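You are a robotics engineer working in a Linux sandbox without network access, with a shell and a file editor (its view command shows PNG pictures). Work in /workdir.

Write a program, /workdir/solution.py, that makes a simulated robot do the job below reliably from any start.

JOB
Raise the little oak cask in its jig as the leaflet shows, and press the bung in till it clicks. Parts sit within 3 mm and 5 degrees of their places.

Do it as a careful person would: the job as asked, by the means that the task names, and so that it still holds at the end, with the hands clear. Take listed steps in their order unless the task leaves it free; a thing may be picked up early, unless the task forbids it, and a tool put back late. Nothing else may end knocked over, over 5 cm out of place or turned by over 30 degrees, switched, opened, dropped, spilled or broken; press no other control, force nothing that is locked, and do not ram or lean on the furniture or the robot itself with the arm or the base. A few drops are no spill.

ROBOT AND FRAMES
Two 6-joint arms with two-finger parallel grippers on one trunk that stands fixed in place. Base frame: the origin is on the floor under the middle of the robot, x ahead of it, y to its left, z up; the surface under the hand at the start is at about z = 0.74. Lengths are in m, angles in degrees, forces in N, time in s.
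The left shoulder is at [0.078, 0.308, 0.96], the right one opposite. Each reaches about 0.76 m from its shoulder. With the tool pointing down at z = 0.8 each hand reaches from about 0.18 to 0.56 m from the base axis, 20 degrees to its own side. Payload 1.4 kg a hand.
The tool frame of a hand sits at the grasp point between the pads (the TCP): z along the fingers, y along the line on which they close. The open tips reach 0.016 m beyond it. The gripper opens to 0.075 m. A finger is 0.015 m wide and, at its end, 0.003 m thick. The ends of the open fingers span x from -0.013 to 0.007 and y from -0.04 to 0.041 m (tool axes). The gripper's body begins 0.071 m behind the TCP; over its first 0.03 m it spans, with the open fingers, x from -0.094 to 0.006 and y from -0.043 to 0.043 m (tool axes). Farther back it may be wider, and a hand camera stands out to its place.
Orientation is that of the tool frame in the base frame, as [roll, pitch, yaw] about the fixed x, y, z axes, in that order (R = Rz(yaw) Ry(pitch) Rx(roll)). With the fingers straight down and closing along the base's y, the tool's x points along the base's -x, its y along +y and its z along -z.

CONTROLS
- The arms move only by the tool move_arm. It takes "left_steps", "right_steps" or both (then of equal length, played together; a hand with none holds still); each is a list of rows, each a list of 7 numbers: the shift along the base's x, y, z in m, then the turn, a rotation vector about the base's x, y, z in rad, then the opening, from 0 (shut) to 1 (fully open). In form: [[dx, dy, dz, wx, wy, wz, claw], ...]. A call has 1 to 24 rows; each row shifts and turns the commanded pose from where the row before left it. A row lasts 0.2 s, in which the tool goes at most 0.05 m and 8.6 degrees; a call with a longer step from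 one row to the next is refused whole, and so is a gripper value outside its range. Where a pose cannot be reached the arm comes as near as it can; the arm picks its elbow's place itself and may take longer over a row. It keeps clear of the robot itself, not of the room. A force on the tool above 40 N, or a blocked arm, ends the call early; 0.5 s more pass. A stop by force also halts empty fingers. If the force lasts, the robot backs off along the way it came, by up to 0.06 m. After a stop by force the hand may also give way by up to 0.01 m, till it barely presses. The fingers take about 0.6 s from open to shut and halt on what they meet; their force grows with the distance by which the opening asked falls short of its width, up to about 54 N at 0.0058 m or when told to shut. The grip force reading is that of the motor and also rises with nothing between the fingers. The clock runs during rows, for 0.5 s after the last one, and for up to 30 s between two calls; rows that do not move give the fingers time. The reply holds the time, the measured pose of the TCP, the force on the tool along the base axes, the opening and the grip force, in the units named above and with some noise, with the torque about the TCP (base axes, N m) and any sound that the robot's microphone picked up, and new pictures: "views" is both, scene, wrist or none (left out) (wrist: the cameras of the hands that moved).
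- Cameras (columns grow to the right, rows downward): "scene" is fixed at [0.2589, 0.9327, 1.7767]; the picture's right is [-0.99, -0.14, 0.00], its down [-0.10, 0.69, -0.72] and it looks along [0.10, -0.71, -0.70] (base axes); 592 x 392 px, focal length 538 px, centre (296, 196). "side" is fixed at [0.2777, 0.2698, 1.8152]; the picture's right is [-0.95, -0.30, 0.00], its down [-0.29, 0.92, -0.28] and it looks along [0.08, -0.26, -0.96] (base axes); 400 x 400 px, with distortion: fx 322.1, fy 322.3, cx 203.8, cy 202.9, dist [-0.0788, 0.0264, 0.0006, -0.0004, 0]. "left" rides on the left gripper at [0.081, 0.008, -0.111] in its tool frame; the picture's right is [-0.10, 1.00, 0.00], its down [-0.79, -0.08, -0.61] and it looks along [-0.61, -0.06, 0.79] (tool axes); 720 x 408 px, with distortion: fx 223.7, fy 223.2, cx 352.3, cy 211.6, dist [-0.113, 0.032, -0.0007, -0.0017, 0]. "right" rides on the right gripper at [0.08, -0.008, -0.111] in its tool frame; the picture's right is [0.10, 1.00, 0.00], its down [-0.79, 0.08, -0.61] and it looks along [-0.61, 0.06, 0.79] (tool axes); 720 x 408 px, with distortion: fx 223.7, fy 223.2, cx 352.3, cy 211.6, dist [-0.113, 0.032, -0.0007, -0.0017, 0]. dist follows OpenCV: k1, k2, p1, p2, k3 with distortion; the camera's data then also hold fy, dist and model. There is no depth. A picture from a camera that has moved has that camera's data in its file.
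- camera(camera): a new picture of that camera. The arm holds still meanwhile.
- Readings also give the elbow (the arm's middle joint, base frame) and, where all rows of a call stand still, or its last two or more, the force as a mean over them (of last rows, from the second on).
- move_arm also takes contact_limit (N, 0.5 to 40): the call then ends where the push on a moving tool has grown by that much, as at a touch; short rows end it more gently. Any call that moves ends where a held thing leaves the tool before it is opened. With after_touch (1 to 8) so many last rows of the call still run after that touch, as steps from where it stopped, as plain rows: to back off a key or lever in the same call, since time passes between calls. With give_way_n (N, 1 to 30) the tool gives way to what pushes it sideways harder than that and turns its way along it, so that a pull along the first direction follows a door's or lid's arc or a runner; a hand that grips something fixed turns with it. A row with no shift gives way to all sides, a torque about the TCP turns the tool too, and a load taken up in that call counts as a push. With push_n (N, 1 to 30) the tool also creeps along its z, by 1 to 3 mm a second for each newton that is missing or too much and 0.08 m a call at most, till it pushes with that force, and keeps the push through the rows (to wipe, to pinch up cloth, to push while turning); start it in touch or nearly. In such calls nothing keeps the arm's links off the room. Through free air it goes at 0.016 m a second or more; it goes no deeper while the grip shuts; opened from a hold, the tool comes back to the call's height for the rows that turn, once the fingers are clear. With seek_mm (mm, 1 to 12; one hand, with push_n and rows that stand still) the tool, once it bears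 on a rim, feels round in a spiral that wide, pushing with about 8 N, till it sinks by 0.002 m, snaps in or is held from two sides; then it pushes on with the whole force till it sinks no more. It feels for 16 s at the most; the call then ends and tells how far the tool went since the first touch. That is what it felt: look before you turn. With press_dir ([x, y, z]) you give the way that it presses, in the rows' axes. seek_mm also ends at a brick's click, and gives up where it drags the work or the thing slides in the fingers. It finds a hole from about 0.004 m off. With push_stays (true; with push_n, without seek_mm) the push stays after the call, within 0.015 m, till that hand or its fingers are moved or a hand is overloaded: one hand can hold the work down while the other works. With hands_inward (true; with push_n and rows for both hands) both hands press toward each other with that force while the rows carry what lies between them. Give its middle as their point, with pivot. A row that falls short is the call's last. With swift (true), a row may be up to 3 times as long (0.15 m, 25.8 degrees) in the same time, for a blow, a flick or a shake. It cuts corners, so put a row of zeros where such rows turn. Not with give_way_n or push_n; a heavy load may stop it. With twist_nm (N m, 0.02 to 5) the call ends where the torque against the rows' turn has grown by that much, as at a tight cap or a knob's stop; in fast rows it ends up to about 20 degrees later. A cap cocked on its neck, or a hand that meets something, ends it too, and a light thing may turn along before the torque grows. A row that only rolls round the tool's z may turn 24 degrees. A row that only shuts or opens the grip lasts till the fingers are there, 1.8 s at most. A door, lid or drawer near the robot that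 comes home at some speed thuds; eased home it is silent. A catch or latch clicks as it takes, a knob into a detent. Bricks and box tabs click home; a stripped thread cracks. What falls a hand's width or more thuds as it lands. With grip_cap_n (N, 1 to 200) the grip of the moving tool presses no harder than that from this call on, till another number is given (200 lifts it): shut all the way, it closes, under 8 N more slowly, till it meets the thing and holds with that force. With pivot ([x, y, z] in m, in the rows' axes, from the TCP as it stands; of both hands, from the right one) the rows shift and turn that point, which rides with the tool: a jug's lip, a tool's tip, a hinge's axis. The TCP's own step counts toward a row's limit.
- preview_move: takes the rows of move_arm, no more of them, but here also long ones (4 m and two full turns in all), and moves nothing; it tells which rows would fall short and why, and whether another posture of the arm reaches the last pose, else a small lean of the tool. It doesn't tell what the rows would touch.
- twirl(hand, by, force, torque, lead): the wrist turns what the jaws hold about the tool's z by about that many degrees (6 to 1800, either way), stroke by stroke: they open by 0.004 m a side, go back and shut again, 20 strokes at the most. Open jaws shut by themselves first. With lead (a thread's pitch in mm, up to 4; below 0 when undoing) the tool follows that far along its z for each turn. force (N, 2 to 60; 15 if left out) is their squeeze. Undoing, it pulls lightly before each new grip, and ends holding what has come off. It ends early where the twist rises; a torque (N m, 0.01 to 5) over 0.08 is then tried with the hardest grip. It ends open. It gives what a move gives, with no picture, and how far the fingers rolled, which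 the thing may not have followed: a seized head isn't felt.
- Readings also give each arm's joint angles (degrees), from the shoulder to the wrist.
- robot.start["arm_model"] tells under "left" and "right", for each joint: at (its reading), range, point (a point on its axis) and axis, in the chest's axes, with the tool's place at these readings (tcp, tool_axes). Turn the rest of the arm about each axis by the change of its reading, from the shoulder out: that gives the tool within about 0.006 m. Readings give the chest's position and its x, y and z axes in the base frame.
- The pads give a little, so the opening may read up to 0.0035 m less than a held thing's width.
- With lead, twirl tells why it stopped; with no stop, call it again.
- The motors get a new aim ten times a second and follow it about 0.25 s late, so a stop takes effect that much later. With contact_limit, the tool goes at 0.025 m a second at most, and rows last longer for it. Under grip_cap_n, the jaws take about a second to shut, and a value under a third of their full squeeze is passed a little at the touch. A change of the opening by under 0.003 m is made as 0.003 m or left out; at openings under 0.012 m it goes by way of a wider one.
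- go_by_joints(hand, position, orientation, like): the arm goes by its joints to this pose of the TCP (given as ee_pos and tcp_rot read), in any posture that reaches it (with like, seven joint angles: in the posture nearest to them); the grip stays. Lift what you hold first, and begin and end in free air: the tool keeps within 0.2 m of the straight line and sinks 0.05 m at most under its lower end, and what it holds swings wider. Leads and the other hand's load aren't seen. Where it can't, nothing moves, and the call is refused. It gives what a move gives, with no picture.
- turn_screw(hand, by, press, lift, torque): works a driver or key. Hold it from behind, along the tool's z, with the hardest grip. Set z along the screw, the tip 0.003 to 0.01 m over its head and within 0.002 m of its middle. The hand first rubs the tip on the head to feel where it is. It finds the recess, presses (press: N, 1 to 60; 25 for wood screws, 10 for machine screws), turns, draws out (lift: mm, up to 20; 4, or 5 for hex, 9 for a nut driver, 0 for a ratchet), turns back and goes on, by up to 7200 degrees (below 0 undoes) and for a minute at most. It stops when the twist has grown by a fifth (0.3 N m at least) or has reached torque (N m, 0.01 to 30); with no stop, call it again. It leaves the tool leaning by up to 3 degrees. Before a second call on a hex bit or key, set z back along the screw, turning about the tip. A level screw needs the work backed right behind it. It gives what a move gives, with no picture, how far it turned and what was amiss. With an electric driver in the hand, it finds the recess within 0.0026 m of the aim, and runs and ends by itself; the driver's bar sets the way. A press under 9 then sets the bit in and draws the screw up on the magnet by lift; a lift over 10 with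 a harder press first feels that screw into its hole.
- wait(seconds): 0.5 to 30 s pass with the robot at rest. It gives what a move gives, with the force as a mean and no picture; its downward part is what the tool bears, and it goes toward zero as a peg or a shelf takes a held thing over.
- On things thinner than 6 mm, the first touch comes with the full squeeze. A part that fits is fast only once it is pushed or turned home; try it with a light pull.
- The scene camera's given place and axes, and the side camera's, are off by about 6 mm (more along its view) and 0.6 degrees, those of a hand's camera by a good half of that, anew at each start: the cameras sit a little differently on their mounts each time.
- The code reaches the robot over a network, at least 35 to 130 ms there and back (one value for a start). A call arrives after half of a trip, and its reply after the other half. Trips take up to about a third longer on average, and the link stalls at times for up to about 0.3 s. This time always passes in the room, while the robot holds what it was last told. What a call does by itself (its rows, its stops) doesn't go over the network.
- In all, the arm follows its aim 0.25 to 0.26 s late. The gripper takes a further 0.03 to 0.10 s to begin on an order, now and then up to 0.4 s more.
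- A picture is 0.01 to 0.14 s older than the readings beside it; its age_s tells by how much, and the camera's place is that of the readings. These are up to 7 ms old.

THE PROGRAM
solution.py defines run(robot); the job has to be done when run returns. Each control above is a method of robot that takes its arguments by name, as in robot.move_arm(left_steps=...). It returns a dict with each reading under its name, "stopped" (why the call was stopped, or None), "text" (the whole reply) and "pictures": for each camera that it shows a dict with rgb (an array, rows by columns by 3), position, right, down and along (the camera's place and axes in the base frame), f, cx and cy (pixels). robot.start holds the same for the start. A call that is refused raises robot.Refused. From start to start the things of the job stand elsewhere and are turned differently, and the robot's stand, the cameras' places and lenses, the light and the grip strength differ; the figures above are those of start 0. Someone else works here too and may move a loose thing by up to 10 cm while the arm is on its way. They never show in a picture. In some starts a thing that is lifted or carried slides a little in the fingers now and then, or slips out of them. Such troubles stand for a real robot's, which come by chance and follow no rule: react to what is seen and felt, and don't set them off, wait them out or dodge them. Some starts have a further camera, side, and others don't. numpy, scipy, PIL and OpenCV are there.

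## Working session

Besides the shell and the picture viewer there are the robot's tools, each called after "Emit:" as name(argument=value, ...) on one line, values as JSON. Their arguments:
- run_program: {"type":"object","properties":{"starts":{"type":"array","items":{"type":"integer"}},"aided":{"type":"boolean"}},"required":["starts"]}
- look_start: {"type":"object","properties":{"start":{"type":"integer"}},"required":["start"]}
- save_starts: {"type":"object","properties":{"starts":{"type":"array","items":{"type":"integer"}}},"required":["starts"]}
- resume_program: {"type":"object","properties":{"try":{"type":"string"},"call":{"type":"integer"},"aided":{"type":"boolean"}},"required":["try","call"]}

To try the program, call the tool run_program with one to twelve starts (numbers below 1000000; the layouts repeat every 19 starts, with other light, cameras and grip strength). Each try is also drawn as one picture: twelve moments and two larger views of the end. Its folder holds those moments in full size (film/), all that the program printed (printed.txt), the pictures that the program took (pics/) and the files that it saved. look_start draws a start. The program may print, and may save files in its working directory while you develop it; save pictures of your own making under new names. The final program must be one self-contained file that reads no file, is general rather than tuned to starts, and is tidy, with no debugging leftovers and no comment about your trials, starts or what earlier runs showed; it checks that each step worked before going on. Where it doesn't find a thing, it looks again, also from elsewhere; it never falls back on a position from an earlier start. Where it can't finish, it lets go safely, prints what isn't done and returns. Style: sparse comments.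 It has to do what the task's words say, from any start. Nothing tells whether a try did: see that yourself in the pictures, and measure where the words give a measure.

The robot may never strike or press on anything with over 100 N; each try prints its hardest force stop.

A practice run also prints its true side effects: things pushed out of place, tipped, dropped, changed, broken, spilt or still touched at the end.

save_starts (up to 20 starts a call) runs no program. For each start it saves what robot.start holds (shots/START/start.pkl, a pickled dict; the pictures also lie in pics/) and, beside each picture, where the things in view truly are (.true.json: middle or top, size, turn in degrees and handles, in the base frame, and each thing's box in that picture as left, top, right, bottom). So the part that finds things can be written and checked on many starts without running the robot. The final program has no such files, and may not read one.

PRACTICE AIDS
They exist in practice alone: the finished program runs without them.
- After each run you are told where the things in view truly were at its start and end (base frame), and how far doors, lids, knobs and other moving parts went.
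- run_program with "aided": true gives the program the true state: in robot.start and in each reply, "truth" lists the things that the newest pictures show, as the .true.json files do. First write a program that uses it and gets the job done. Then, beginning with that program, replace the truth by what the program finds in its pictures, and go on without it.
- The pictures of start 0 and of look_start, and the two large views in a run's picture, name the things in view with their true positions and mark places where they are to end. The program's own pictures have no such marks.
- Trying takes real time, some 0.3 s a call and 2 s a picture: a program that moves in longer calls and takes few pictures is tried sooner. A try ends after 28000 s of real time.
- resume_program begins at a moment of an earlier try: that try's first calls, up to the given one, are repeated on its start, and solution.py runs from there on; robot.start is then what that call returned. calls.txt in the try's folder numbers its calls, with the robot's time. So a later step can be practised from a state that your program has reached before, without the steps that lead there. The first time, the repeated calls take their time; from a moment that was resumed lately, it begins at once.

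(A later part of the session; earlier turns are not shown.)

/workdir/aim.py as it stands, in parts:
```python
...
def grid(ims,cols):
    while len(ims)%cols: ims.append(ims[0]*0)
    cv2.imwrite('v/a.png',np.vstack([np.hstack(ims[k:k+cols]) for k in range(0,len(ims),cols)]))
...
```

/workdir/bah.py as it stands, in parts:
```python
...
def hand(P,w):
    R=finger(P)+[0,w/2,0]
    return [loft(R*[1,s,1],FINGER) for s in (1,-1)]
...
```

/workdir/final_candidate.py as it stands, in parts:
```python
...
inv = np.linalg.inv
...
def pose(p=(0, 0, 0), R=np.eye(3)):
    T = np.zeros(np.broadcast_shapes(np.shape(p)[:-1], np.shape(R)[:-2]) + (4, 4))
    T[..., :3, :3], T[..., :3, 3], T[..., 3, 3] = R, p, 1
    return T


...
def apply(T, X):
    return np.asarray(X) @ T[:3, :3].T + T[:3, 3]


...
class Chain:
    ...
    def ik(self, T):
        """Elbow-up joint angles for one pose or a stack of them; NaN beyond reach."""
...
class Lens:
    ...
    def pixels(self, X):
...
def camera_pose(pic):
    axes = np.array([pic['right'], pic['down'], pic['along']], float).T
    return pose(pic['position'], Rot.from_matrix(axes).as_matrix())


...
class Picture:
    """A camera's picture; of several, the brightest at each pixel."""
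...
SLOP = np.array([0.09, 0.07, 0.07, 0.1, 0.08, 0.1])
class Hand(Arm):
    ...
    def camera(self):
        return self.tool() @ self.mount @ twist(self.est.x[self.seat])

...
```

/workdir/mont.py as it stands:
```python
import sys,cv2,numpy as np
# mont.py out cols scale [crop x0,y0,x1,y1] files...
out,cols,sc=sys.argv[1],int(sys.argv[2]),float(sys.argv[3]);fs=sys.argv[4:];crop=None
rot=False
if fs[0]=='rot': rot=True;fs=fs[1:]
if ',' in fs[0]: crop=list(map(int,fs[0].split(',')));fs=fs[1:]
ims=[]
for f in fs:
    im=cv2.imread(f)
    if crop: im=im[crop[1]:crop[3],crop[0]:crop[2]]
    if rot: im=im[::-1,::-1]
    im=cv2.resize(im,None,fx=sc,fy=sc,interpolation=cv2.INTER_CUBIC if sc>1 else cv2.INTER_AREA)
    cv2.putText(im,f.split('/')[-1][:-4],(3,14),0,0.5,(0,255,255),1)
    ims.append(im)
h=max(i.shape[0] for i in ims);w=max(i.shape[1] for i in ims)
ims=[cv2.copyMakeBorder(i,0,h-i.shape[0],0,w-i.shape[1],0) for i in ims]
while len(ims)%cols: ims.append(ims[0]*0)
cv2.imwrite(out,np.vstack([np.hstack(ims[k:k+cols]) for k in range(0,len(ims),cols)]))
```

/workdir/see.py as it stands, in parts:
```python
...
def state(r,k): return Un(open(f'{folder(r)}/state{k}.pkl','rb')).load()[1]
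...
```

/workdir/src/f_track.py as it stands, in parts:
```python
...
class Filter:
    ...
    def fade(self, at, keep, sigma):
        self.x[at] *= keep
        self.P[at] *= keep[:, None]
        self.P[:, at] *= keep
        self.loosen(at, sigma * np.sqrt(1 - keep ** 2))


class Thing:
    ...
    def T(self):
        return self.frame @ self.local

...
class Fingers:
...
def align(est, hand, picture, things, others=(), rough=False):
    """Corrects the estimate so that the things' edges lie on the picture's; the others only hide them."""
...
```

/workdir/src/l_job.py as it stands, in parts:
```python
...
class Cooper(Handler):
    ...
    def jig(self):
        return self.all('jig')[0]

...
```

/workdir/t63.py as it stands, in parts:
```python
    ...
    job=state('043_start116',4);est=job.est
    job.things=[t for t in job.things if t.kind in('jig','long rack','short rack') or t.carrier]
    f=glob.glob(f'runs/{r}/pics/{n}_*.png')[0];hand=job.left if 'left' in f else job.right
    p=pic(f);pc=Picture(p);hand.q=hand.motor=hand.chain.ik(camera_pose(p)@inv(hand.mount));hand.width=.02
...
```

Emit:
run_program(starts=[124,125,126,127,128,129,130,131,132,133,134,135])

```text
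start 124: the program ran to its end; ended at 1345 s after 782 calls; force stops 0; side effects: none; picture: runs/046_start124/film.png
truly, at the start (base frame, m): small hoop middle [0.386, 0.148, 0.748], turned -88.0 degrees; large hoop middle [0.378, -0.252, 0.747], turned -90.0 degrees; large hoop middle [0.406, 0.324, 0.747], turned -78.0 degrees; small hoop middle [0.402, -0.388, 0.748], turned -89.0 degrees; cask bottom middle [0.418, 0.031, 0.757], turned -90.0 degrees; oak stave middle [0.508, 0.092, 0.818], turned -90.0 degrees; oak stave middle [0.508, 0.148, 0.818], turned -90.0 degrees; oak stave middle [0.508, 0.204, 0.818], turned -90.0 degrees; oak stave middle [0.508, 0.26, 0.818], turned -90.0 degrees; oak stave middle [0.508, 0.316, 0.818], turned -90.0 degrees; oak stave middle [0.508, -0.192, 0.818], turned -90.0 degrees; oak stave middle [0.508, -0.248, 0.818], turned -90.0 degrees; oak stave middle [0.508, -0.304, 0.818], turned -90.0 degrees; oak stave middle [0.508, -0.36, 0.818], turned -90.0 degrees; cask head middle [0.377, -0.104, 0.754], turned -84.0 degrees; bung middle [0.521, -0.416, 0.754], turned -96.0 degrees
truly, at the end (base frame, m): small hoop middle [0.541, -0.05, 0.764], turned -79.0 degrees; large hoop middle [0.541, -0.05, 0.853], turned -62.0 degrees; large hoop middle [0.541, -0.05, 0.799], turned -146.0 degrees; small hoop middle [0.541, -0.05, 0.888], turned -42.0 degrees; cask bottom middle [0.541, -0.05, 0.769], turned -88.0 degrees; oak stave middle [0.49, -0.049, 0.826], turned -91.0 degrees; oak stave middle [0.503, -0.083, 0.826], turned -49.0 degrees; oak stave middle [0.533, -0.1, 0.826], turned -9.0 degrees; oak stave middle [0.567, -0.006, 0.826], turned 150.0 degrees; oak stave middle [0.589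, -0.032, 0.826], turned 110.0 degrees; oak stave middle [0.532, 0.0, 0.826], turned -170.0 degrees; oak stave middle [0.503, -0.017, 0.826], turned -130.0 degrees; oak stave middle [0.567, -0.093, 0.826], turned 31.0 degrees; oak stave middle [0.589, -0.066, 0.826], turned 70.0 degrees; cask head middle [0.542, -0.049, 0.903], turned -93.0 degrees; bung middle [0.542, -0.049, 0.917], turned 3.0 degrees
Setback with the waist hoop: it has been moved.
The cask is raised, and the bung is home.

start 125: the program ran to its end; ended at 1390 s after 817 calls; force stops 0; side effects: none; picture: runs/046_start125/film.png
truly, at the start (base frame, m): small hoop middle [0.369, 0.142, 0.748], turned -88.0 degrees; large hoop middle [0.41, -0.251, 0.747], turned -97.0 degrees; large hoop middle [0.397, 0.298, 0.747], turned -88.0 degrees; small hoop middle [0.409, -0.425, 0.748], turned -109.0 degrees; cask bottom middle [0.429, 0.014, 0.757], turned -99.0 degrees; oak stave middle [0.508, 0.092, 0.818], turned -90.0 degrees; oak stave middle [0.508, 0.148, 0.818], turned -90.0 degrees; oak stave middle [0.508, 0.204, 0.818], turned -90.0 degrees; oak stave middle [0.508, 0.26, 0.818], turned -90.0 degrees; oak stave middle [0.508, 0.316, 0.818], turned -90.0 degrees; oak stave middle [0.508, -0.192, 0.818], turned -90.0 degrees; oak stave middle [0.508, -0.248, 0.818], turned -90.0 degrees; oak stave middle [0.508, -0.304, 0.818], turned -90.0 degrees; oak stave middle [0.508, -0.36, 0.818], turned -90.0 degrees; cask head middle [0.391, -0.11, 0.754], turned -93.0 degrees; bung middle [0.563, -0.369, 0.754], turned -70.0 degrees
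truly, at the end (base frame, m): small hoop middle [0.54, -0.05, 0.764], turned -79.0 degrees; large hoop middle [0.541, -0.05, 0.853], turned -79.0 degrees; large hoop middle [0.541, -0.05, 0.799], turned -141.0 degrees; small hoop middle [0.541, -0.05, 0.888], turned -55.0 degrees; cask bottom middle [0.541, -0.05, 0.769], turned -92.0 degrees; oak stave middle [0.49, -0.048, 0.826], turned -93.0 degrees; oak stave middle [0.502, -0.083, 0.826], turned -49.0 degrees; oak stave middle [0.532, -0.1, 0.826], turned -9.0 degrees; oak stave middle [0.567, -0.006, 0.826], turned 149.0 degrees; oak stave middle [0.589, -0.032, 0.826], turned 109.0 degrees; oak stave middle [0.533, 0.001, 0.826], turned -171.0 degrees; oak stave middle [0.503, -0.015, 0.826], turned -131.0 degrees; oak stave middle [0.566, -0.093, 0.826], turned 30.0 degrees; oak stave middle [0.589, -0.067, 0.826], turned 70.0 degrees; cask head middle [0.541, -0.049, 0.903], turned -96.0 degrees; bung middle [0.541, -0.049, 0.917], turned -30.0 degrees
The cask is raised, and the bung is home.

start 126: the program ran to its end; ended at 1362 s after 819 calls; force stops 0; side effects: none; picture: runs/046_start126/film.png
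truly, at the start (base frame, m): small hoop middle [0.426, 0.154, 0.748], turned -91.0 degrees; large hoop middle [0.395, -0.259, 0.747], turned -88.0 degrees; large hoop middle [0.385, 0.292, 0.747], turned -100.0 degrees; small hoop middle [0.383, -0.414, 0.748], turned -79.0 degrees; cask bottom middle [0.409, 0.015, 0.757], turned -67.0 degrees; oak stave middle [0.508, 0.092, 0.818], turned -90.0 degrees; oak stave middle [0.508, 0.148, 0.818], turned -90.0 degrees; oak stave middle [0.508, 0.204, 0.818], turned -90.0 degrees; oak stave middle [0.508, 0.26, 0.818], turned -90.0 degrees; oak stave middle [0.508, 0.316, 0.818], turned -90.0 degrees; oak stave middle [0.508, -0.192, 0.818], turned -90.0 degrees; oak stave middle [0.508, -0.248, 0.818], turned -90.0 degrees; oak stave middle [0.508, -0.304, 0.818], turned -90.0 degrees; oak stave middle [0.508, -0.36, 0.818], turned -90.0 degrees; cask head middle [0.383, -0.122, 0.754], turned -90.0 degrees; bung middle [0.595, -0.442, 0.754], turned -89.0 degrees
truly, at the end (base frame, m): small hoop middle [0.542, -0.05, 0.764], turned -131.0 degrees; large hoop middle [0.542, -0.05, 0.853], turned -76.0 degrees; large hoop middle [0.542, -0.05, 0.799], turned -150.0 degrees; small hoop middle [0.542, -0.05, 0.888], turned -27.0 degrees; cask bottom middle [0.542, -0.05, 0.769], turned -87.0 degrees; oak stave middle [0.492, -0.049, 0.826], turned -91.0 degrees; oak stave middle [0.535, -0.101, 0.826], turned -9.0 degrees; oak stave middle [0.503, -0.082, 0.826], turned -50.0 degrees; oak stave middle [0.568, -0.007, 0.826], turned 150.0 degrees; oak stave middle [0.59, -0.033, 0.826], turned 110.0 degrees; oak stave middle [0.534, 0.0, 0.826], turned -171.0 degrees; oak stave middle [0.504, -0.017, 0.826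], turned -131.0 degrees; oak stave middle [0.569, -0.094, 0.826], turned 31.0 degrees; oak stave middle [0.591, -0.067, 0.826], turned 71.0 degrees; cask head middle [0.543, -0.05, 0.903], turned -90.0 degrees; bung middle [0.543, -0.05, 0.917], turned -37.0 degrees
Setback with the waist hoop: stopped in row 8 (left hand): the held thing left the tool; the commanded pose is now the measured one.
The cask is raised, and the bung is home.

start 127: the program ran to its end; ended at 1326 s after 814 calls; force stops 0; side effects: none; picture: runs/046_start127/film.png
truly, at the start (base frame, m): small hoop middle [0.393, 0.171, 0.748], turned -95.0 degrees; large hoop middle [0.406, -0.252, 0.747], turned -97.0 degrees; large hoop middle [0.388, 0.315, 0.747], turned -79.0 degrees; small hoop middle [0.411, -0.451, 0.748], turned -111.0 degrees; cask bottom middle [0.424, 0.036, 0.757], turned -115.0 degrees; oak stave middle [0.508, 0.092, 0.818], turned -90.0 degrees; oak stave middle [0.508, 0.148, 0.818], turned -90.0 degrees; oak stave middle [0.508, 0.204, 0.818], turned -90.0 degrees; oak stave middle [0.508, 0.26, 0.818], turned -90.0 degrees; oak stave middle [0.508, 0.316, 0.818], turned -90.0 degrees; oak stave middle [0.508, -0.192, 0.818], turned -90.0 degrees; oak stave middle [0.508, -0.248, 0.818], turned -90.0 degrees; oak stave middle [0.508, -0.304, 0.818], turned -90.0 degrees; oak stave middle [0.508, -0.36, 0.818], turned -90.0 degrees; cask head middle [0.378, -0.108, 0.754], turned -84.0 degrees; bung middle [0.541, -0.464, 0.754], turned -92.0 degrees
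truly, at the end (base frame, m): small hoop middle [0.541, -0.05, 0.764], turned -137.0 degrees; large hoop middle [0.541, -0.05, 0.853], turned -97.0 degrees; large hoop middle [0.541, -0.05, 0.799], turned -132.0 degrees; small hoop middle [0.541, -0.051, 0.888], turned -68.0 degrees; cask bottom middle [0.542, -0.05, 0.769], turned -91.0 degrees; oak stave middle [0.491, -0.049, 0.826], turned -90.0 degrees; oak stave middle [0.504, -0.085, 0.826], turned -48.0 degrees; oak stave middle [0.534, -0.101, 0.826], turned -8.0 degrees; oak stave middle [0.567, -0.006, 0.826], turned 150.0 degrees; oak stave middle [0.589, -0.032, 0.826], turned 111.0 degrees; oak stave middle [0.533, 0.0, 0.826], turned -170.0 degrees; oak stave middle [0.503, -0.017, 0.826], turned -130.0 degrees; oak stave middle [0.568, -0.093, 0.826], turned 31.0 degrees; oak stave middle [0.59, -0.067, 0.826], turned 71.0 degrees; cask head middle [0.542, -0.049, 0.902], turned -84.0 degrees; bung middle [0.542, -0.049, 0.917], turned -46.0 degrees
The cask is raised, and the bung is home.

start 128: the program ran to its end; ended at 1253 s after 777 calls; force stops 0; side effects: none; picture: runs/046_start128/film.png
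truly, at the start (base frame, m): small hoop middle [0.39, 0.143, 0.748], turned -78.0 degrees; large hoop middle [0.395, -0.261, 0.747], turned -94.0 degrees; large hoop middle [0.387, 0.342, 0.747], turned -92.0 degrees; small hoop middle [0.417, -0.431, 0.748], turned -101.0 degrees; cask bottom middle [0.383, 0.019, 0.757], turned -89.0 degrees; oak stave middle [0.508, 0.092, 0.818], turned -90.0 degrees; oak stave middle [0.508, 0.148, 0.818], turned -90.0 degrees; oak stave middle [0.508, 0.204, 0.818], turned -90.0 degrees; oak stave middle [0.508, 0.26, 0.818], turned -90.0 degrees; oak stave middle [0.508, 0.316, 0.818], turned -90.0 degrees; oak stave middle [0.508, -0.192, 0.818], turned -90.0 degrees; oak stave middle [0.508, -0.248, 0.818], turned -90.0 degrees; oak stave middle [0.508, -0.304, 0.818], turned -90.0 degrees; oak stave middle [0.508, -0.36, 0.818], turned -90.0 degrees; cask head middle [0.386, -0.094, 0.754], turned -91.0 degrees; bung middle [0.516, -0.446, 0.754], turned -115.0 degrees
truly, at the end (base frame, m): small hoop middle [0.541, -0.05, 0.764], turned -68.0 degrees; large hoop middle [0.542, -0.05, 0.853], turned -69.0 degrees; large hoop middle [0.541, -0.05, 0.799], turned -164.0 degrees; small hoop middle [0.542, -0.05, 0.888], turned -53.0 degrees; cask bottom middle [0.542, -0.05, 0.769], turned -90.0 degrees; oak stave middle [0.491, -0.05, 0.826], turned -90.0 degrees; oak stave middle [0.503, -0.083, 0.826], turned -50.0 degrees; oak stave middle [0.534, -0.1, 0.826], turned -9.0 degrees; oak stave middle [0.567, -0.006, 0.826], turned 151.0 degrees; oak stave middle [0.589, -0.032, 0.826], turned 111.0 degrees; oak stave middle [0.533, 0.0, 0.826], turned -169.0 degrees; oak stave middle [0.503, -0.017, 0.826],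 turned -130.0 degrees; oak stave middle [0.568, -0.093, 0.826], turned 31.0 degrees; oak stave middle [0.59, -0.066, 0.826], turned 71.0 degrees; cask head middle [0.541, -0.049, 0.903], turned -91.0 degrees; bung middle [0.541, -0.049, 0.917], turned -66.0 degrees
Setback with the bottom: it has been moved.
The cask is raised, and the bung is home.

start 129: the program ran to its end; ended at 1512 s after 907 calls; force stops 0; side effects: none; picture: runs/046_start129/film.png
truly, at the start (base frame, m): small hoop middle [0.368, 0.131, 0.748], turned -90.0 degrees; large hoop middle [0.398, -0.25, 0.747], turned -90.0 degrees; large hoop middle [0.401, 0.293, 0.747], turned -93.0 degrees; small hoop middle [0.406, -0.427, 0.748], turned -81.0 degrees; cask bottom middle [0.433, 0.012, 0.757], turned -94.0 degrees; oak stave middle [0.508, 0.092, 0.818], turned -90.0 degrees; oak stave middle [0.508, 0.148, 0.818], turned -90.0 degrees; oak stave middle [0.508, 0.204, 0.818], turned -90.0 degrees; oak stave middle [0.508, 0.26, 0.818], turned -90.0 degrees; oak stave middle [0.508, 0.316, 0.818], turned -90.0 degrees; oak stave middle [0.508, -0.192, 0.818], turned -90.0 degrees; oak stave middle [0.508, -0.248, 0.818], turned -90.0 degrees; oak stave middle [0.508, -0.304, 0.818], turned -90.0 degrees; oak stave middle [0.508, -0.36, 0.818], turned -90.0 degrees; cask head middle [0.409, -0.113, 0.754], turned -100.0 degrees; bung middle [0.534, -0.457, 0.754], turned -91.0 degrees
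truly, at the end (base frame, m): small hoop middle [0.541, -0.049, 0.764], turned -80.0 degrees; large hoop middle [0.541, -0.049, 0.853], turned -63.0 degrees; large hoop middle [0.541, -0.049, 0.799], turned -142.0 degrees; small hoop middle [0.541, -0.049, 0.888], turned -33.0 degrees; cask bottom middle [0.541, -0.05, 0.77], turned -91.0 degrees; oak stave middle [0.491, -0.048, 0.826], turned -91.0 degrees; oak stave middle [0.534, -0.1, 0.826], turned -8.0 degrees; oak stave middle [0.503, -0.083, 0.826], turned -49.0 degrees; oak stave middle [0.566, -0.005, 0.826], turned 151.0 degrees; oak stave middle [0.588, -0.031, 0.826], turned 111.0 degrees; oak stave middle [0.532, 0.001, 0.826], turned -170.0 degrees; oak stave middle [0.502, -0.016, 0.826], turned -130.0 degrees; oak stave middle [0.568, -0.092, 0.826], turned 31.0 degrees; oak stave middle [0.59, -0.065, 0.826], turned 71.0 degrees; cask head middle [0.542, -0.049, 0.903], turned -105.0 degrees; bung middle [0.542, -0.049, 0.917], turned -47.0 degrees
Setback with the bottom: it has been moved.
Setback with the head: stopped in row 7 (right hand): the held thing left the tool; the commanded pose is now the measured one.
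The cask is raised, and the bung is home.

start 130: the program ran to its end; ended at 1352 s after 799 calls; force stops 0; side effects: none; picture: runs/046_start130/film.png
truly, at the start (base frame, m): small hoop middle [0.407, 0.151, 0.748], turned -81.0 degrees; large hoop middle [0.415, -0.249, 0.747], turned -87.0 degrees; large hoop middle [0.401, 0.306, 0.747], turned -82.0 degrees; small hoop middle [0.386, -0.4, 0.748], turned -110.0 degrees; cask bottom middle [0.419, 0.018, 0.757], turned -95.0 degrees; oak stave middle [0.508, 0.092, 0.818], turned -90.0 degrees; oak stave middle [0.508, 0.148, 0.818], turned -90.0 degrees; oak stave middle [0.508, 0.204, 0.818], turned -90.0 degrees; oak stave middle [0.508, 0.26, 0.818], turned -90.0 degrees; oak stave middle [0.508, 0.316, 0.818], turned -90.0 degrees; oak stave middle [0.508, -0.192, 0.818], turned -90.0 degrees; oak stave middle [0.508, -0.248, 0.818], turned -90.0 degrees; oak stave middle [0.508, -0.304, 0.818], turned -90.0 degrees; oak stave middle [0.508, -0.36, 0.818], turned -90.0 degrees; cask head middle [0.414, -0.105, 0.754], turned -78.0 degrees; bung middle [0.502, -0.473, 0.754], turned -112.0 degrees
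truly, at the end (base frame, m): small hoop middle [0.541, -0.05, 0.764], turned -81.0 degrees; large hoop middle [0.542, -0.051, 0.853], turned -70.0 degrees; large hoop middle [0.542, -0.05, 0.799], turned -132.0 degrees; small hoop middle [0.543, -0.051, 0.888], turned -61.0 degrees; cask bottom middle [0.542, -0.05, 0.769], turned -94.0 degrees; oak stave middle [0.492, -0.052, 0.826], turned -90.0 degrees; oak stave middle [0.504, -0.084, 0.826], turned -49.0 degrees; oak stave middle [0.533, -0.101, 0.826], turned -9.0 degrees; oak stave middle [0.567, -0.006, 0.826], turned 152.0 degrees; oak stave middle [0.589, -0.032, 0.826], turned 112.0 degrees; oak stave middle [0.503, -0.018, 0.826], turned -129.0 degrees; oak stave middle [0.533, 0.0, 0.826], turned -169.0 degrees; oak stave middle [0.569, -0.094, 0.826], turned 32.0 degrees; oak stave middle [0.59, -0.066, 0.826], turned 72.0 degrees; cask head middle [0.543, -0.051, 0.903], turned -81.0 degrees; bung middle [0.543, -0.051, 0.917], turned -62.0 degrees
Setback with the waist hoop: it has been moved.
The cask is raised, and the bung is home.

start 131: the program ran to its end; ended at 1525 s after 921 calls; force stops 0; side effects: none; picture: runs/046_start131/film.png
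truly, at the start (base frame, m): small hoop middle [0.415, 0.154, 0.748], turned -79.0 degrees; large hoop middle [0.38, -0.252, 0.747], turned -83.0 degrees; large hoop middle [0.405, 0.315, 0.747], turned -106.0 degrees; small hoop middle [0.404, -0.429, 0.748], turned -98.0 degrees; cask bottom middle [0.373, 0.03, 0.757], turned -89.0 degrees; oak stave middle [0.508, 0.092, 0.818], turned -90.0 degrees; oak stave middle [0.508, 0.148, 0.818], turned -90.0 degrees; oak stave middle [0.508, 0.204, 0.818], turned -90.0 degrees; oak stave middle [0.508, 0.26, 0.818], turned -90.0 degrees; oak stave middle [0.508, 0.316, 0.818], turned -90.0 degrees; oak stave middle [0.508, -0.192, 0.818], turned -90.0 degrees; oak stave middle [0.508, -0.248, 0.818], turned -90.0 degrees; oak stave middle [0.508, -0.304, 0.818], turned -90.0 degrees; oak stave middle [0.508, -0.36, 0.818], turned -90.0 degrees; cask head middle [0.423, -0.107, 0.754], turned -81.0 degrees; bung middle [0.554, -0.337, 0.754], turned -82.0 degrees
truly, at the end (base frame, m): small hoop middle [0.541, -0.049, 0.764], turned -80.0 degrees; large hoop middle [0.541, -0.05, 0.853], turned -64.0 degrees; large hoop middle [0.541, -0.05, 0.799], turned -158.0 degrees; small hoop middle [0.541, -0.05, 0.888], turned -46.0 degrees; cask bottom middle [0.541, -0.05, 0.769], turned -89.0 degrees; oak stave middle [0.49, -0.05, 0.826], turned -90.0 degrees; oak stave middle [0.536, -0.1, 0.826], turned -7.0 degrees; oak stave middle [0.503, -0.083, 0.826], turned -49.0 degrees; oak stave middle [0.566, -0.005, 0.826], turned 151.0 degrees; oak stave middle [0.589, -0.031, 0.826], turned 112.0 degrees; oak stave middle [0.532, 0.0, 0.826], turned -169.0 degrees; oak stave middle [0.502, -0.017, 0.826], turned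 -130.0 degrees; oak stave middle [0.569, -0.093, 0.826], turned 33.0 degrees; oak stave middle [0.59, -0.065, 0.826], turned 73.0 degrees; cask head middle [0.542, -0.049, 0.903], turned -81.0 degrees; bung middle [0.542, -0.049, 0.917], turned -52.0 degrees
Setback with the stave at 340 degrees: stopped in row 8 (right hand): the held thing left the tool; the commanded pose is now the measured one.
Setback with the stave at 220 degrees: stopped in row 8 (left hand): the held thing left the tool; the commanded pose is now the measured one.
The cask is raised, and the bung is home.

start 132: the program ran to its end; ended at 1375 s after 828 calls; force stops 0; side effects: none; picture: runs/046_start132/film.png
truly, at the start (base frame, m): small hoop middle [0.399, 0.152, 0.748], turned -85.0 degrees; large hoop middle [0.407, -0.263, 0.747], turned -91.0 degrees; large hoop middle [0.399, 0.323, 0.747], turned -72.0 degrees; small hoop middle [0.406, -0.418, 0.748], turned -65.0 degrees; cask bottom middle [0.431, 0.005, 0.757], turned -78.0 degrees; oak stave middle [0.508, 0.092, 0.818], turned -90.0 degrees; oak stave middle [0.508, 0.148, 0.818], turned -90.0 degrees; oak stave middle [0.508, 0.204, 0.818], turned -90.0 degrees; oak stave middle [0.508, 0.26, 0.818], turned -90.0 degrees; oak stave middle [0.508, 0.316, 0.818], turned -90.0 degrees; oak stave middle [0.508, -0.192, 0.818], turned -90.0 degrees; oak stave middle [0.508, -0.248, 0.818], turned -90.0 degrees; oak stave middle [0.508, -0.304, 0.818], turned -90.0 degrees; oak stave middle [0.508, -0.36, 0.818], turned -90.0 degrees; cask head middle [0.378, -0.119, 0.754], turned -85.0 degrees; bung middle [0.551, -0.473, 0.754], turned -130.0 degrees
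truly, at the end (base frame, m): small hoop middle [0.541, -0.05, 0.764], turned -74.0 degrees; large hoop middle [0.541, -0.05, 0.853], turned -62.0 degrees; large hoop middle [0.541, -0.05, 0.799], turned -132.0 degrees; small hoop middle [0.541, -0.05, 0.888], turned -19.0 degrees; cask bottom middle [0.542, -0.05, 0.769], turned -80.0 degrees; oak stave middle [0.502, -0.084, 0.826], turned -49.0 degrees; oak stave middle [0.534, -0.101, 0.826], turned -8.0 degrees; oak stave middle [0.49, -0.049, 0.826], turned -91.0 degrees; oak stave middle [0.567, -0.006, 0.826], turned 150.0 degrees; oak stave middle [0.589, -0.032, 0.826], turned 110.0 degrees; oak stave middle [0.533, 0.0, 0.826], turned -171.0 degrees; oak stave middle [0.502, -0.017, 0.826], turned -131.0 degrees; oak stave middle [0.568, -0.094, 0.826], turned 31.0 degrees; oak stave middle [0.589, -0.067, 0.826], turned 71.0 degrees; cask head middle [0.541, -0.049, 0.903], turned -83.0 degrees; bung middle [0.541, -0.049, 0.917], turned -84.0 degrees
Setback with the stave at 20 degrees: a pose was out of reach.
Setback with the chest hoop: it has been moved.
The cask is raised, and the bung is home.

start 133: the program ran to its end; ended at 1214 s after 700 calls; force stops 0; side effects: none; picture: runs/046_start133/film.png
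truly, at the start (base frame, m): small hoop middle [0.384, 0.156, 0.748], turned -76.0 degrees; large hoop middle [0.415, -0.259, 0.747], turned -96.0 degrees; large hoop middle [0.423, 0.306, 0.747], turned -89.0 degrees; small hoop middle [0.386, -0.436, 0.748], turned -91.0 degrees; cask bottom middle [0.376, 0.026, 0.757], turned -98.0 degrees; oak stave middle [0.508, 0.092, 0.818], turned -90.0 degrees; oak stave middle [0.508, 0.148, 0.818], turned -90.0 degrees; oak stave middle [0.508, 0.204, 0.818], turned -90.0 degrees; oak stave middle [0.508, 0.26, 0.818], turned -90.0 degrees; oak stave middle [0.508, 0.316, 0.818], turned -90.0 degrees; oak stave middle [0.508, -0.192, 0.818], turned -90.0 degrees; oak stave middle [0.508, -0.248, 0.818], turned -90.0 degrees; oak stave middle [0.508, -0.304, 0.818], turned -90.0 degrees; oak stave middle [0.508, -0.36, 0.818], turned -90.0 degrees; cask head middle [0.413, -0.118, 0.754], turned -84.0 degrees; bung middle [0.482, -0.475, 0.754], turned -58.0 degrees
truly, at the end (base frame, m): small hoop middle [0.541, -0.05, 0.764], turned -65.0 degrees; large hoop middle [0.534, -0.094, 0.859], turned -51.0 degrees; large hoop middle [0.541, -0.05, 0.799], turned -142.0 degrees; small hoop middle [0.386, -0.436, 0.748], turned -91.0 degrees; cask bottom middle [0.541, -0.049, 0.769], turned -95.0 degrees; oak stave middle [0.566, -0.006, 0.826], turned 151.0 degrees; oak stave middle [0.49, -0.049, 0.826], turned -91.0 degrees; oak stave middle [0.533, -0.102, 0.826], turned -7.0 degrees; oak stave middle [0.504, -0.084, 0.826], turned -52.0 degrees; oak stave middle [0.589, -0.032, 0.826], turned 111.0 degrees; oak stave middle [0.502, -0.017, 0.826], turned -131.0 degrees; oak stave middle [0.532, 0.0, 0.826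], turned -170.0 degrees; oak stave middle [0.566, -0.093, 0.826], turned 33.0 degrees; oak stave middle [0.59, -0.066, 0.826], turned 72.0 degrees; cask head middle [0.413, -0.118, 0.754], turned -84.0 degrees; bung middle [0.482, -0.475, 0.754], turned -58.0 degrees
Setback with the stave at 60 degrees: the stave does not go into the groove.
Setback with the chest hoop: stopped in row 13 (right hand): the held thing left the tool; the commanded pose is now the measured one.
Stopped: a part that has to be pressed is out of reach. Not done: chest hoop, top hoop, head, bung.

start 134: the program ran to its end; ended at 1255 s after 753 calls; force stops 0; side effects: none; picture: runs/046_start134/film.png
truly, at the start (base frame, m): small hoop middle [0.401, 0.142, 0.748], turned -89.0 degrees; large hoop middle [0.409, -0.262, 0.747], turned -91.0 degrees; large hoop middle [0.391, 0.283, 0.747], turned -88.0 degrees; small hoop middle [0.412, -0.411, 0.748], turned -88.0 degrees; cask bottom middle [0.419, 0.017, 0.757], turned -98.0 degrees; oak stave middle [0.508, 0.092, 0.818], turned -90.0 degrees; oak stave middle [0.508, 0.148, 0.818], turned -90.0 degrees; oak stave middle [0.508, 0.204, 0.818], turned -90.0 degrees; oak stave middle [0.508, 0.26, 0.818], turned -90.0 degrees; oak stave middle [0.508, 0.316, 0.818], turned -90.0 degrees; oak stave middle [0.508, -0.192, 0.818], turned -90.0 degrees; oak stave middle [0.508, -0.248, 0.818], turned -90.0 degrees; oak stave middle [0.508, -0.304, 0.818], turned -90.0 degrees; oak stave middle [0.508, -0.36, 0.818], turned -90.0 degrees; cask head middle [0.377, -0.11, 0.754], turned -78.0 degrees; bung middle [0.509, -0.461, 0.754], turned -101.0 degrees
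truly, at the end (base frame, m): small hoop middle [0.541, -0.049, 0.764], turned -80.0 degrees; large hoop middle [0.541, -0.049, 0.853], turned -81.0 degrees; large hoop middle [0.541, -0.049, 0.799], turned -140.0 degrees; small hoop middle [0.541, -0.049, 0.888], turned -50.0 degrees; cask bottom middle [0.542, -0.05, 0.769], turned -88.0 degrees; oak stave middle [0.503, -0.083, 0.826], turned -49.0 degrees; oak stave middle [0.533, -0.1, 0.826], turned -9.0 degrees; oak stave middle [0.49, -0.047, 0.826], turned -92.0 degrees; oak stave middle [0.567, -0.006, 0.826], turned 149.0 degrees; oak stave middle [0.589, -0.032, 0.826], turned 109.0 degrees; oak stave middle [0.534, 0.001, 0.826], turned -171.0 degrees; oak stave middle [0.503, -0.015, 0.826], turned -132.0 degrees; oak stave middle [0.567, -0.093, 0.826], turned 30.0 degrees; oak stave middle [0.589, -0.067, 0.826], turned 70.0 degrees; cask head middle [0.542, -0.049, 0.903], turned -77.0 degrees; bung middle [0.542, -0.049, 0.917], turned -50.0 degrees
The cask is raised, and the bung is home.

start 135: the program ran to its end; ended at 1257 s after 783 calls; force stops 0; side effects: none; picture: runs/046_start135/film.png
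truly, at the start (base frame, m): small hoop middle [0.39, 0.142, 0.748], turned -85.0 degrees; large hoop middle [0.413, -0.252, 0.747], turned -96.0 degrees; large hoop middle [0.384, 0.313, 0.747], turned -79.0 degrees; small hoop middle [0.378, -0.415, 0.748], turned -97.0 degrees; cask bottom middle [0.378, 0.025, 0.757], turned -89.0 degrees; oak stave middle [0.508, 0.092, 0.818], turned -90.0 degrees; oak stave middle [0.508, 0.148, 0.818], turned -90.0 degrees; oak stave middle [0.508, 0.204, 0.818], turned -90.0 degrees; oak stave middle [0.508, 0.26, 0.818], turned -90.0 degrees; oak stave middle [0.508, 0.316, 0.818], turned -90.0 degrees; oak stave middle [0.508, -0.192, 0.818], turned -90.0 degrees; oak stave middle [0.508, -0.248, 0.818], turned -90.0 degrees; oak stave middle [0.508, -0.304, 0.818], turned -90.0 degrees; oak stave middle [0.508, -0.36, 0.818], turned -90.0 degrees; cask head middle [0.399, -0.112, 0.754], turned -85.0 degrees; bung middle [0.487, -0.412, 0.754], turned -103.0 degrees
truly, at the end (base frame, m): small hoop middle [0.542, -0.05, 0.764], turned -132.0 degrees; large hoop middle [0.542, -0.05, 0.853], turned -69.0 degrees; large hoop middle [0.542, -0.05, 0.799], turned -134.0 degrees; small hoop middle [0.542, -0.05, 0.888], turned -47.0 degrees; oak stave middle [0.568, -0.006, 0.826], turned 150.0 degrees; oak stave middle [0.492, -0.049, 0.826], turned -91.0 degrees; oak stave middle [0.534, -0.1, 0.826], turned -9.0 degrees; oak stave middle [0.504, -0.084, 0.826], turned -48.0 degrees; oak stave middle [0.59, -0.033, 0.826], turned 110.0 degrees; oak stave middle [0.534, 0.0, 0.826], turned -170.0 degrees; oak stave middle [0.503, -0.017, 0.826], turned -131.0 degrees; oak stave middle [0.568, -0.094, 0.826],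 turned 30.0 degrees; oak stave middle [0.59, -0.067, 0.826], turned 71.0 degrees; cask head middle [0.543, -0.049, 0.903], turned -83.0 degrees; bung middle [0.543, -0.049, 0.917], turned -115.0 degrees; long post middle [0.466, -0.695, 0.809], turned -90.0 degrees
The cask is raised, and the bung is home.
```

```bash
cd /workdir; ls runs/046_start133/pics | grep png | tail -22 | tr '\n' ' '; P=runs/046_start133/pics; python3 mont.py v/a.png 3 0.85 90,0,630,408 $(ls $P/*.png | tail -9); ls runs/046_start132/pics | grep png | awk -F_ '$1>=60 && $1<=330' | sed 's/.png//;s/_left/L/;s/_right/R/' | tr '\n' ' '
```

```text
678_left.png 680_left.png 682_left.png 684_left.png 692_left.png 700_left.png 707_left.png 708_left.png 711_left.png 712_left.png 720_left.png 724_left.png 726_left.png 729_right.png 731_right.png 733_right.png 736_right.png 739_right.png 745_right.png 753_right.png 755_right.png 757_right.png 062R 064R 067R 069R 072R 073R 080R 083R 088R 091R 093R 095R 101R 105R 108R 109R 115R 119R 123R 128L 130L 132L 138L 143L 145L 153L 155L 156L 163L 171L 176L 177L 181L 183L 185L 189L 191L 196L 201L 203L 212L 218L 220L 223L 231L 234L 243L 244L 249L 250L 254L 258L 261L 263L 266L 268L 273L 278L 280L 288L 295L 297L 298L 300L 301L 309L 314L 318R 320R 322R 328R 
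```

View /workdir/v/a.png

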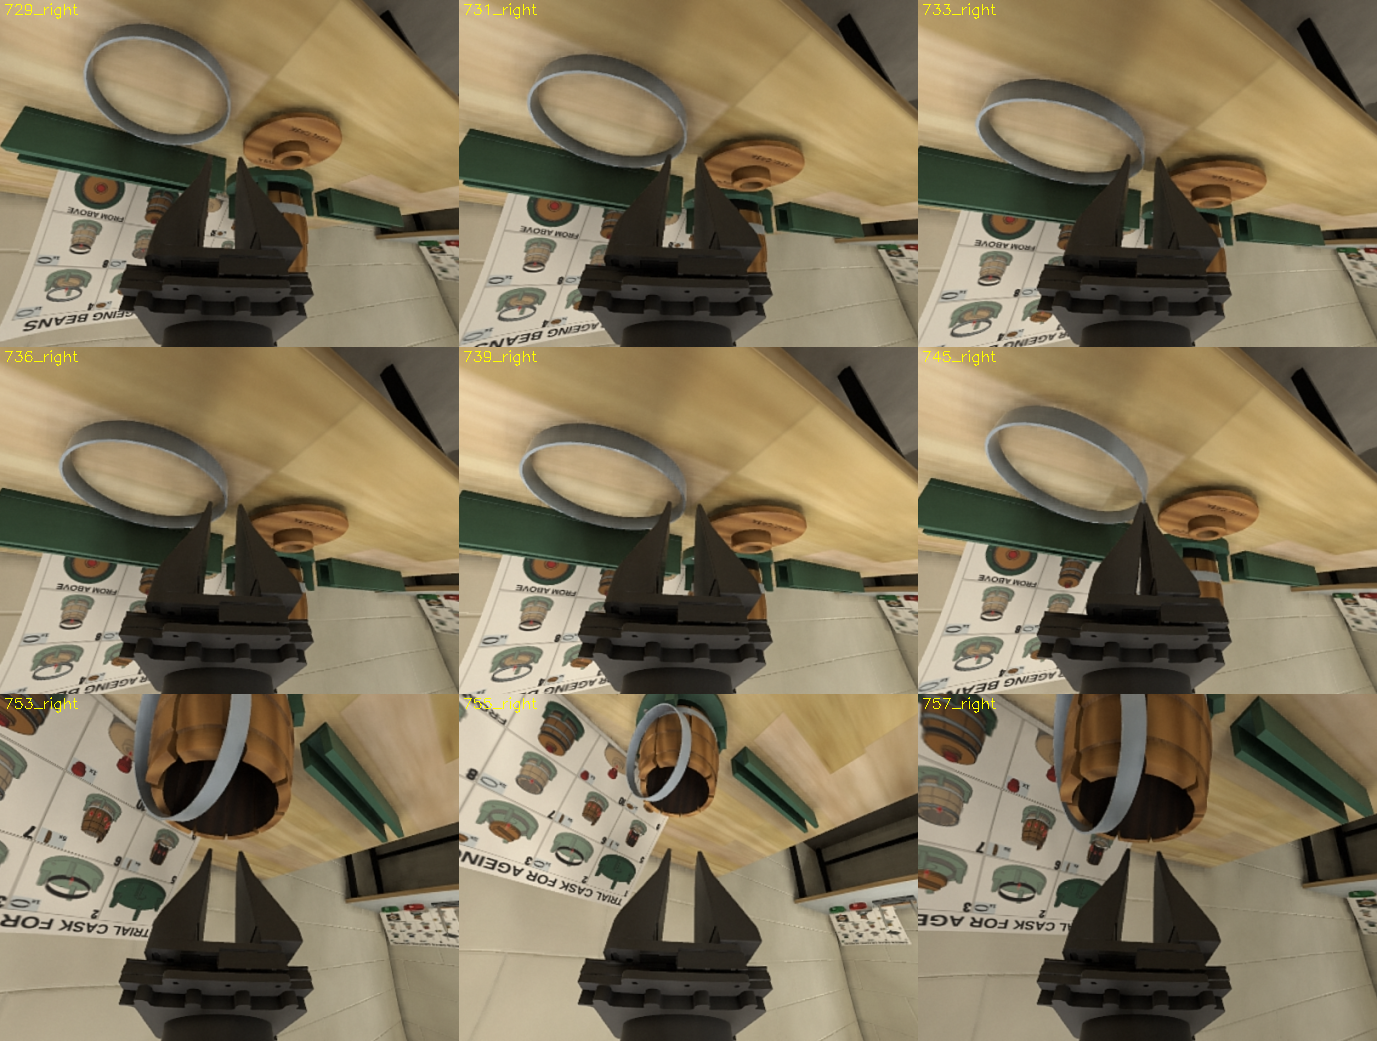

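```bash
cd /workdir && ls runs/046_start133/film | tr '\n' ' '; python3 - <<'EOF'
import cv2,glob
im=cv2.imread('runs/046_start133/film.png');print(im.shape)
h=im.shape[0];cv2.imwrite('v/a.png',im[int(h*.55):])
EOF
sed -n '742,760p' runs/046_start133/calls.txt | tr '\n' ';'; tail -12 runs/046_start133/calls.txt | tr '\n' ';'
```

```text
00_0s.png 01_42s.png 02_95s.png 03_139s.png 04_197s.png 05_280s.png 06_431s.png 07_596s.png 08_734s.png 09_859s.png 10_1058s.png 11_1214s.png (1000, 1280, 3)
689 1186.8 s move_arm;690 1187.7 s move_arm;691 1188.9 s move_arm;692 1191.8 s move_arm;693 1194.3 s move_arm;694 1195.2 s move_arm;695 1200.1 s move_arm;696 1201.0 s move_arm;697 1205.2 s move_arm;698 1206.1 s move_arm;699 1209.5 s move_arm;700 1214.2 s move_arm;
```

View /workdir/v/a.png

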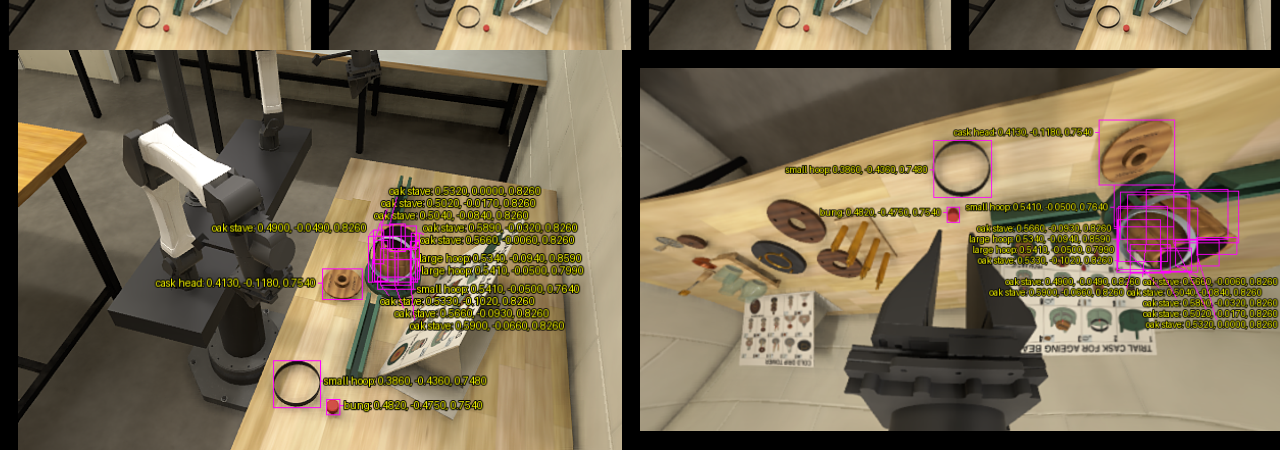

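```bash
cd /workdir && cat > t68.py <<'EOF'
from see import *
import builtins;builtins.note=lambda *a:None
np.set_printoptions(precision=1,suppress=True,linewidth=220)
ims=[];r=sys.argv[1]
for n in sys.argv[3:]:
    job=state(sys.argv[2],4);est=job.est
    job.things=[t for t in job.things if t.kind in('jig','long rack','short rack') or t.carrier]
    f=glob.glob(f'runs/{r}/pics/{n}_*.png')[0];hand=job.left if 'left' in f else job.right
    p=pic(f);pc=Picture(p);hand.q=hand.motor=hand.chain.ik(camera_pose(p)@inv(hand.mount));hand.width=.009
    for _ in range(2): est.fade(hand.slop,np.zeros(6),SLOP*4);align(est,hand,pc,job.things,[Fingers(hand)],True)
    c=job.jig.T@pose((0,0,.03));g=np.linspace(-.07,.07,230);X=np.stack([*np.meshgrid(-g,-g,indexing='ij'),np.zeros((230,230))],-1)
    uv=pc.lens.pixels(apply(inv(hand.camera())@c,X)).astype('f4');im=cv2.remap(cv2.imread(f),uv[...,0],uv[...,1],cv2.INTER_CUBIC)
    for y in 102,128: cv2.line(im,(60,y),(170,y),(0,255,0),1)
    cv2.putText(im,str(n),(4,16),0,.6,(0,255,0),2);ims.append(im)
grid(ims,6)
EOF
export OMP_NUM_THREADS=1; python3 t68.py 046_start132 045_start113 123 155 177 181 212 218 223 231 234 243 249 250 254 258 261 263 266 295 298 301 309 314 $(ls runs/046_start132/pics | grep png | awk -F_ '$1>=335 && $1<=380 {print $1}' | head -8); grep -n "def grid" -A6 *.py | head
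```

```text
aim.py:11:def grid(ims,cols):
aim.py-12-    while len(ims)%cols: ims.append(ims[0]*0)
aim.py-13-    cv2.imwrite('v/a.png',np.vstack([np.hstack(ims[k:k+cols]) for k in range(0,len(ims),cols)]))
aim.py-14-def logs(run): return pickle.load(open(f'runs/{run}/log.pkl','rb'))
--
plot.py:16:def grid(ims,cols,out='v/a.png'):
plot.py-17-    while len(ims)%cols: ims.append(ims[0]*0)
plot.py-18-    cv2.imwrite(out,np.vstack([np.hstack(ims[k:k+cols]) for k in range(0,len(ims),cols)]))
```

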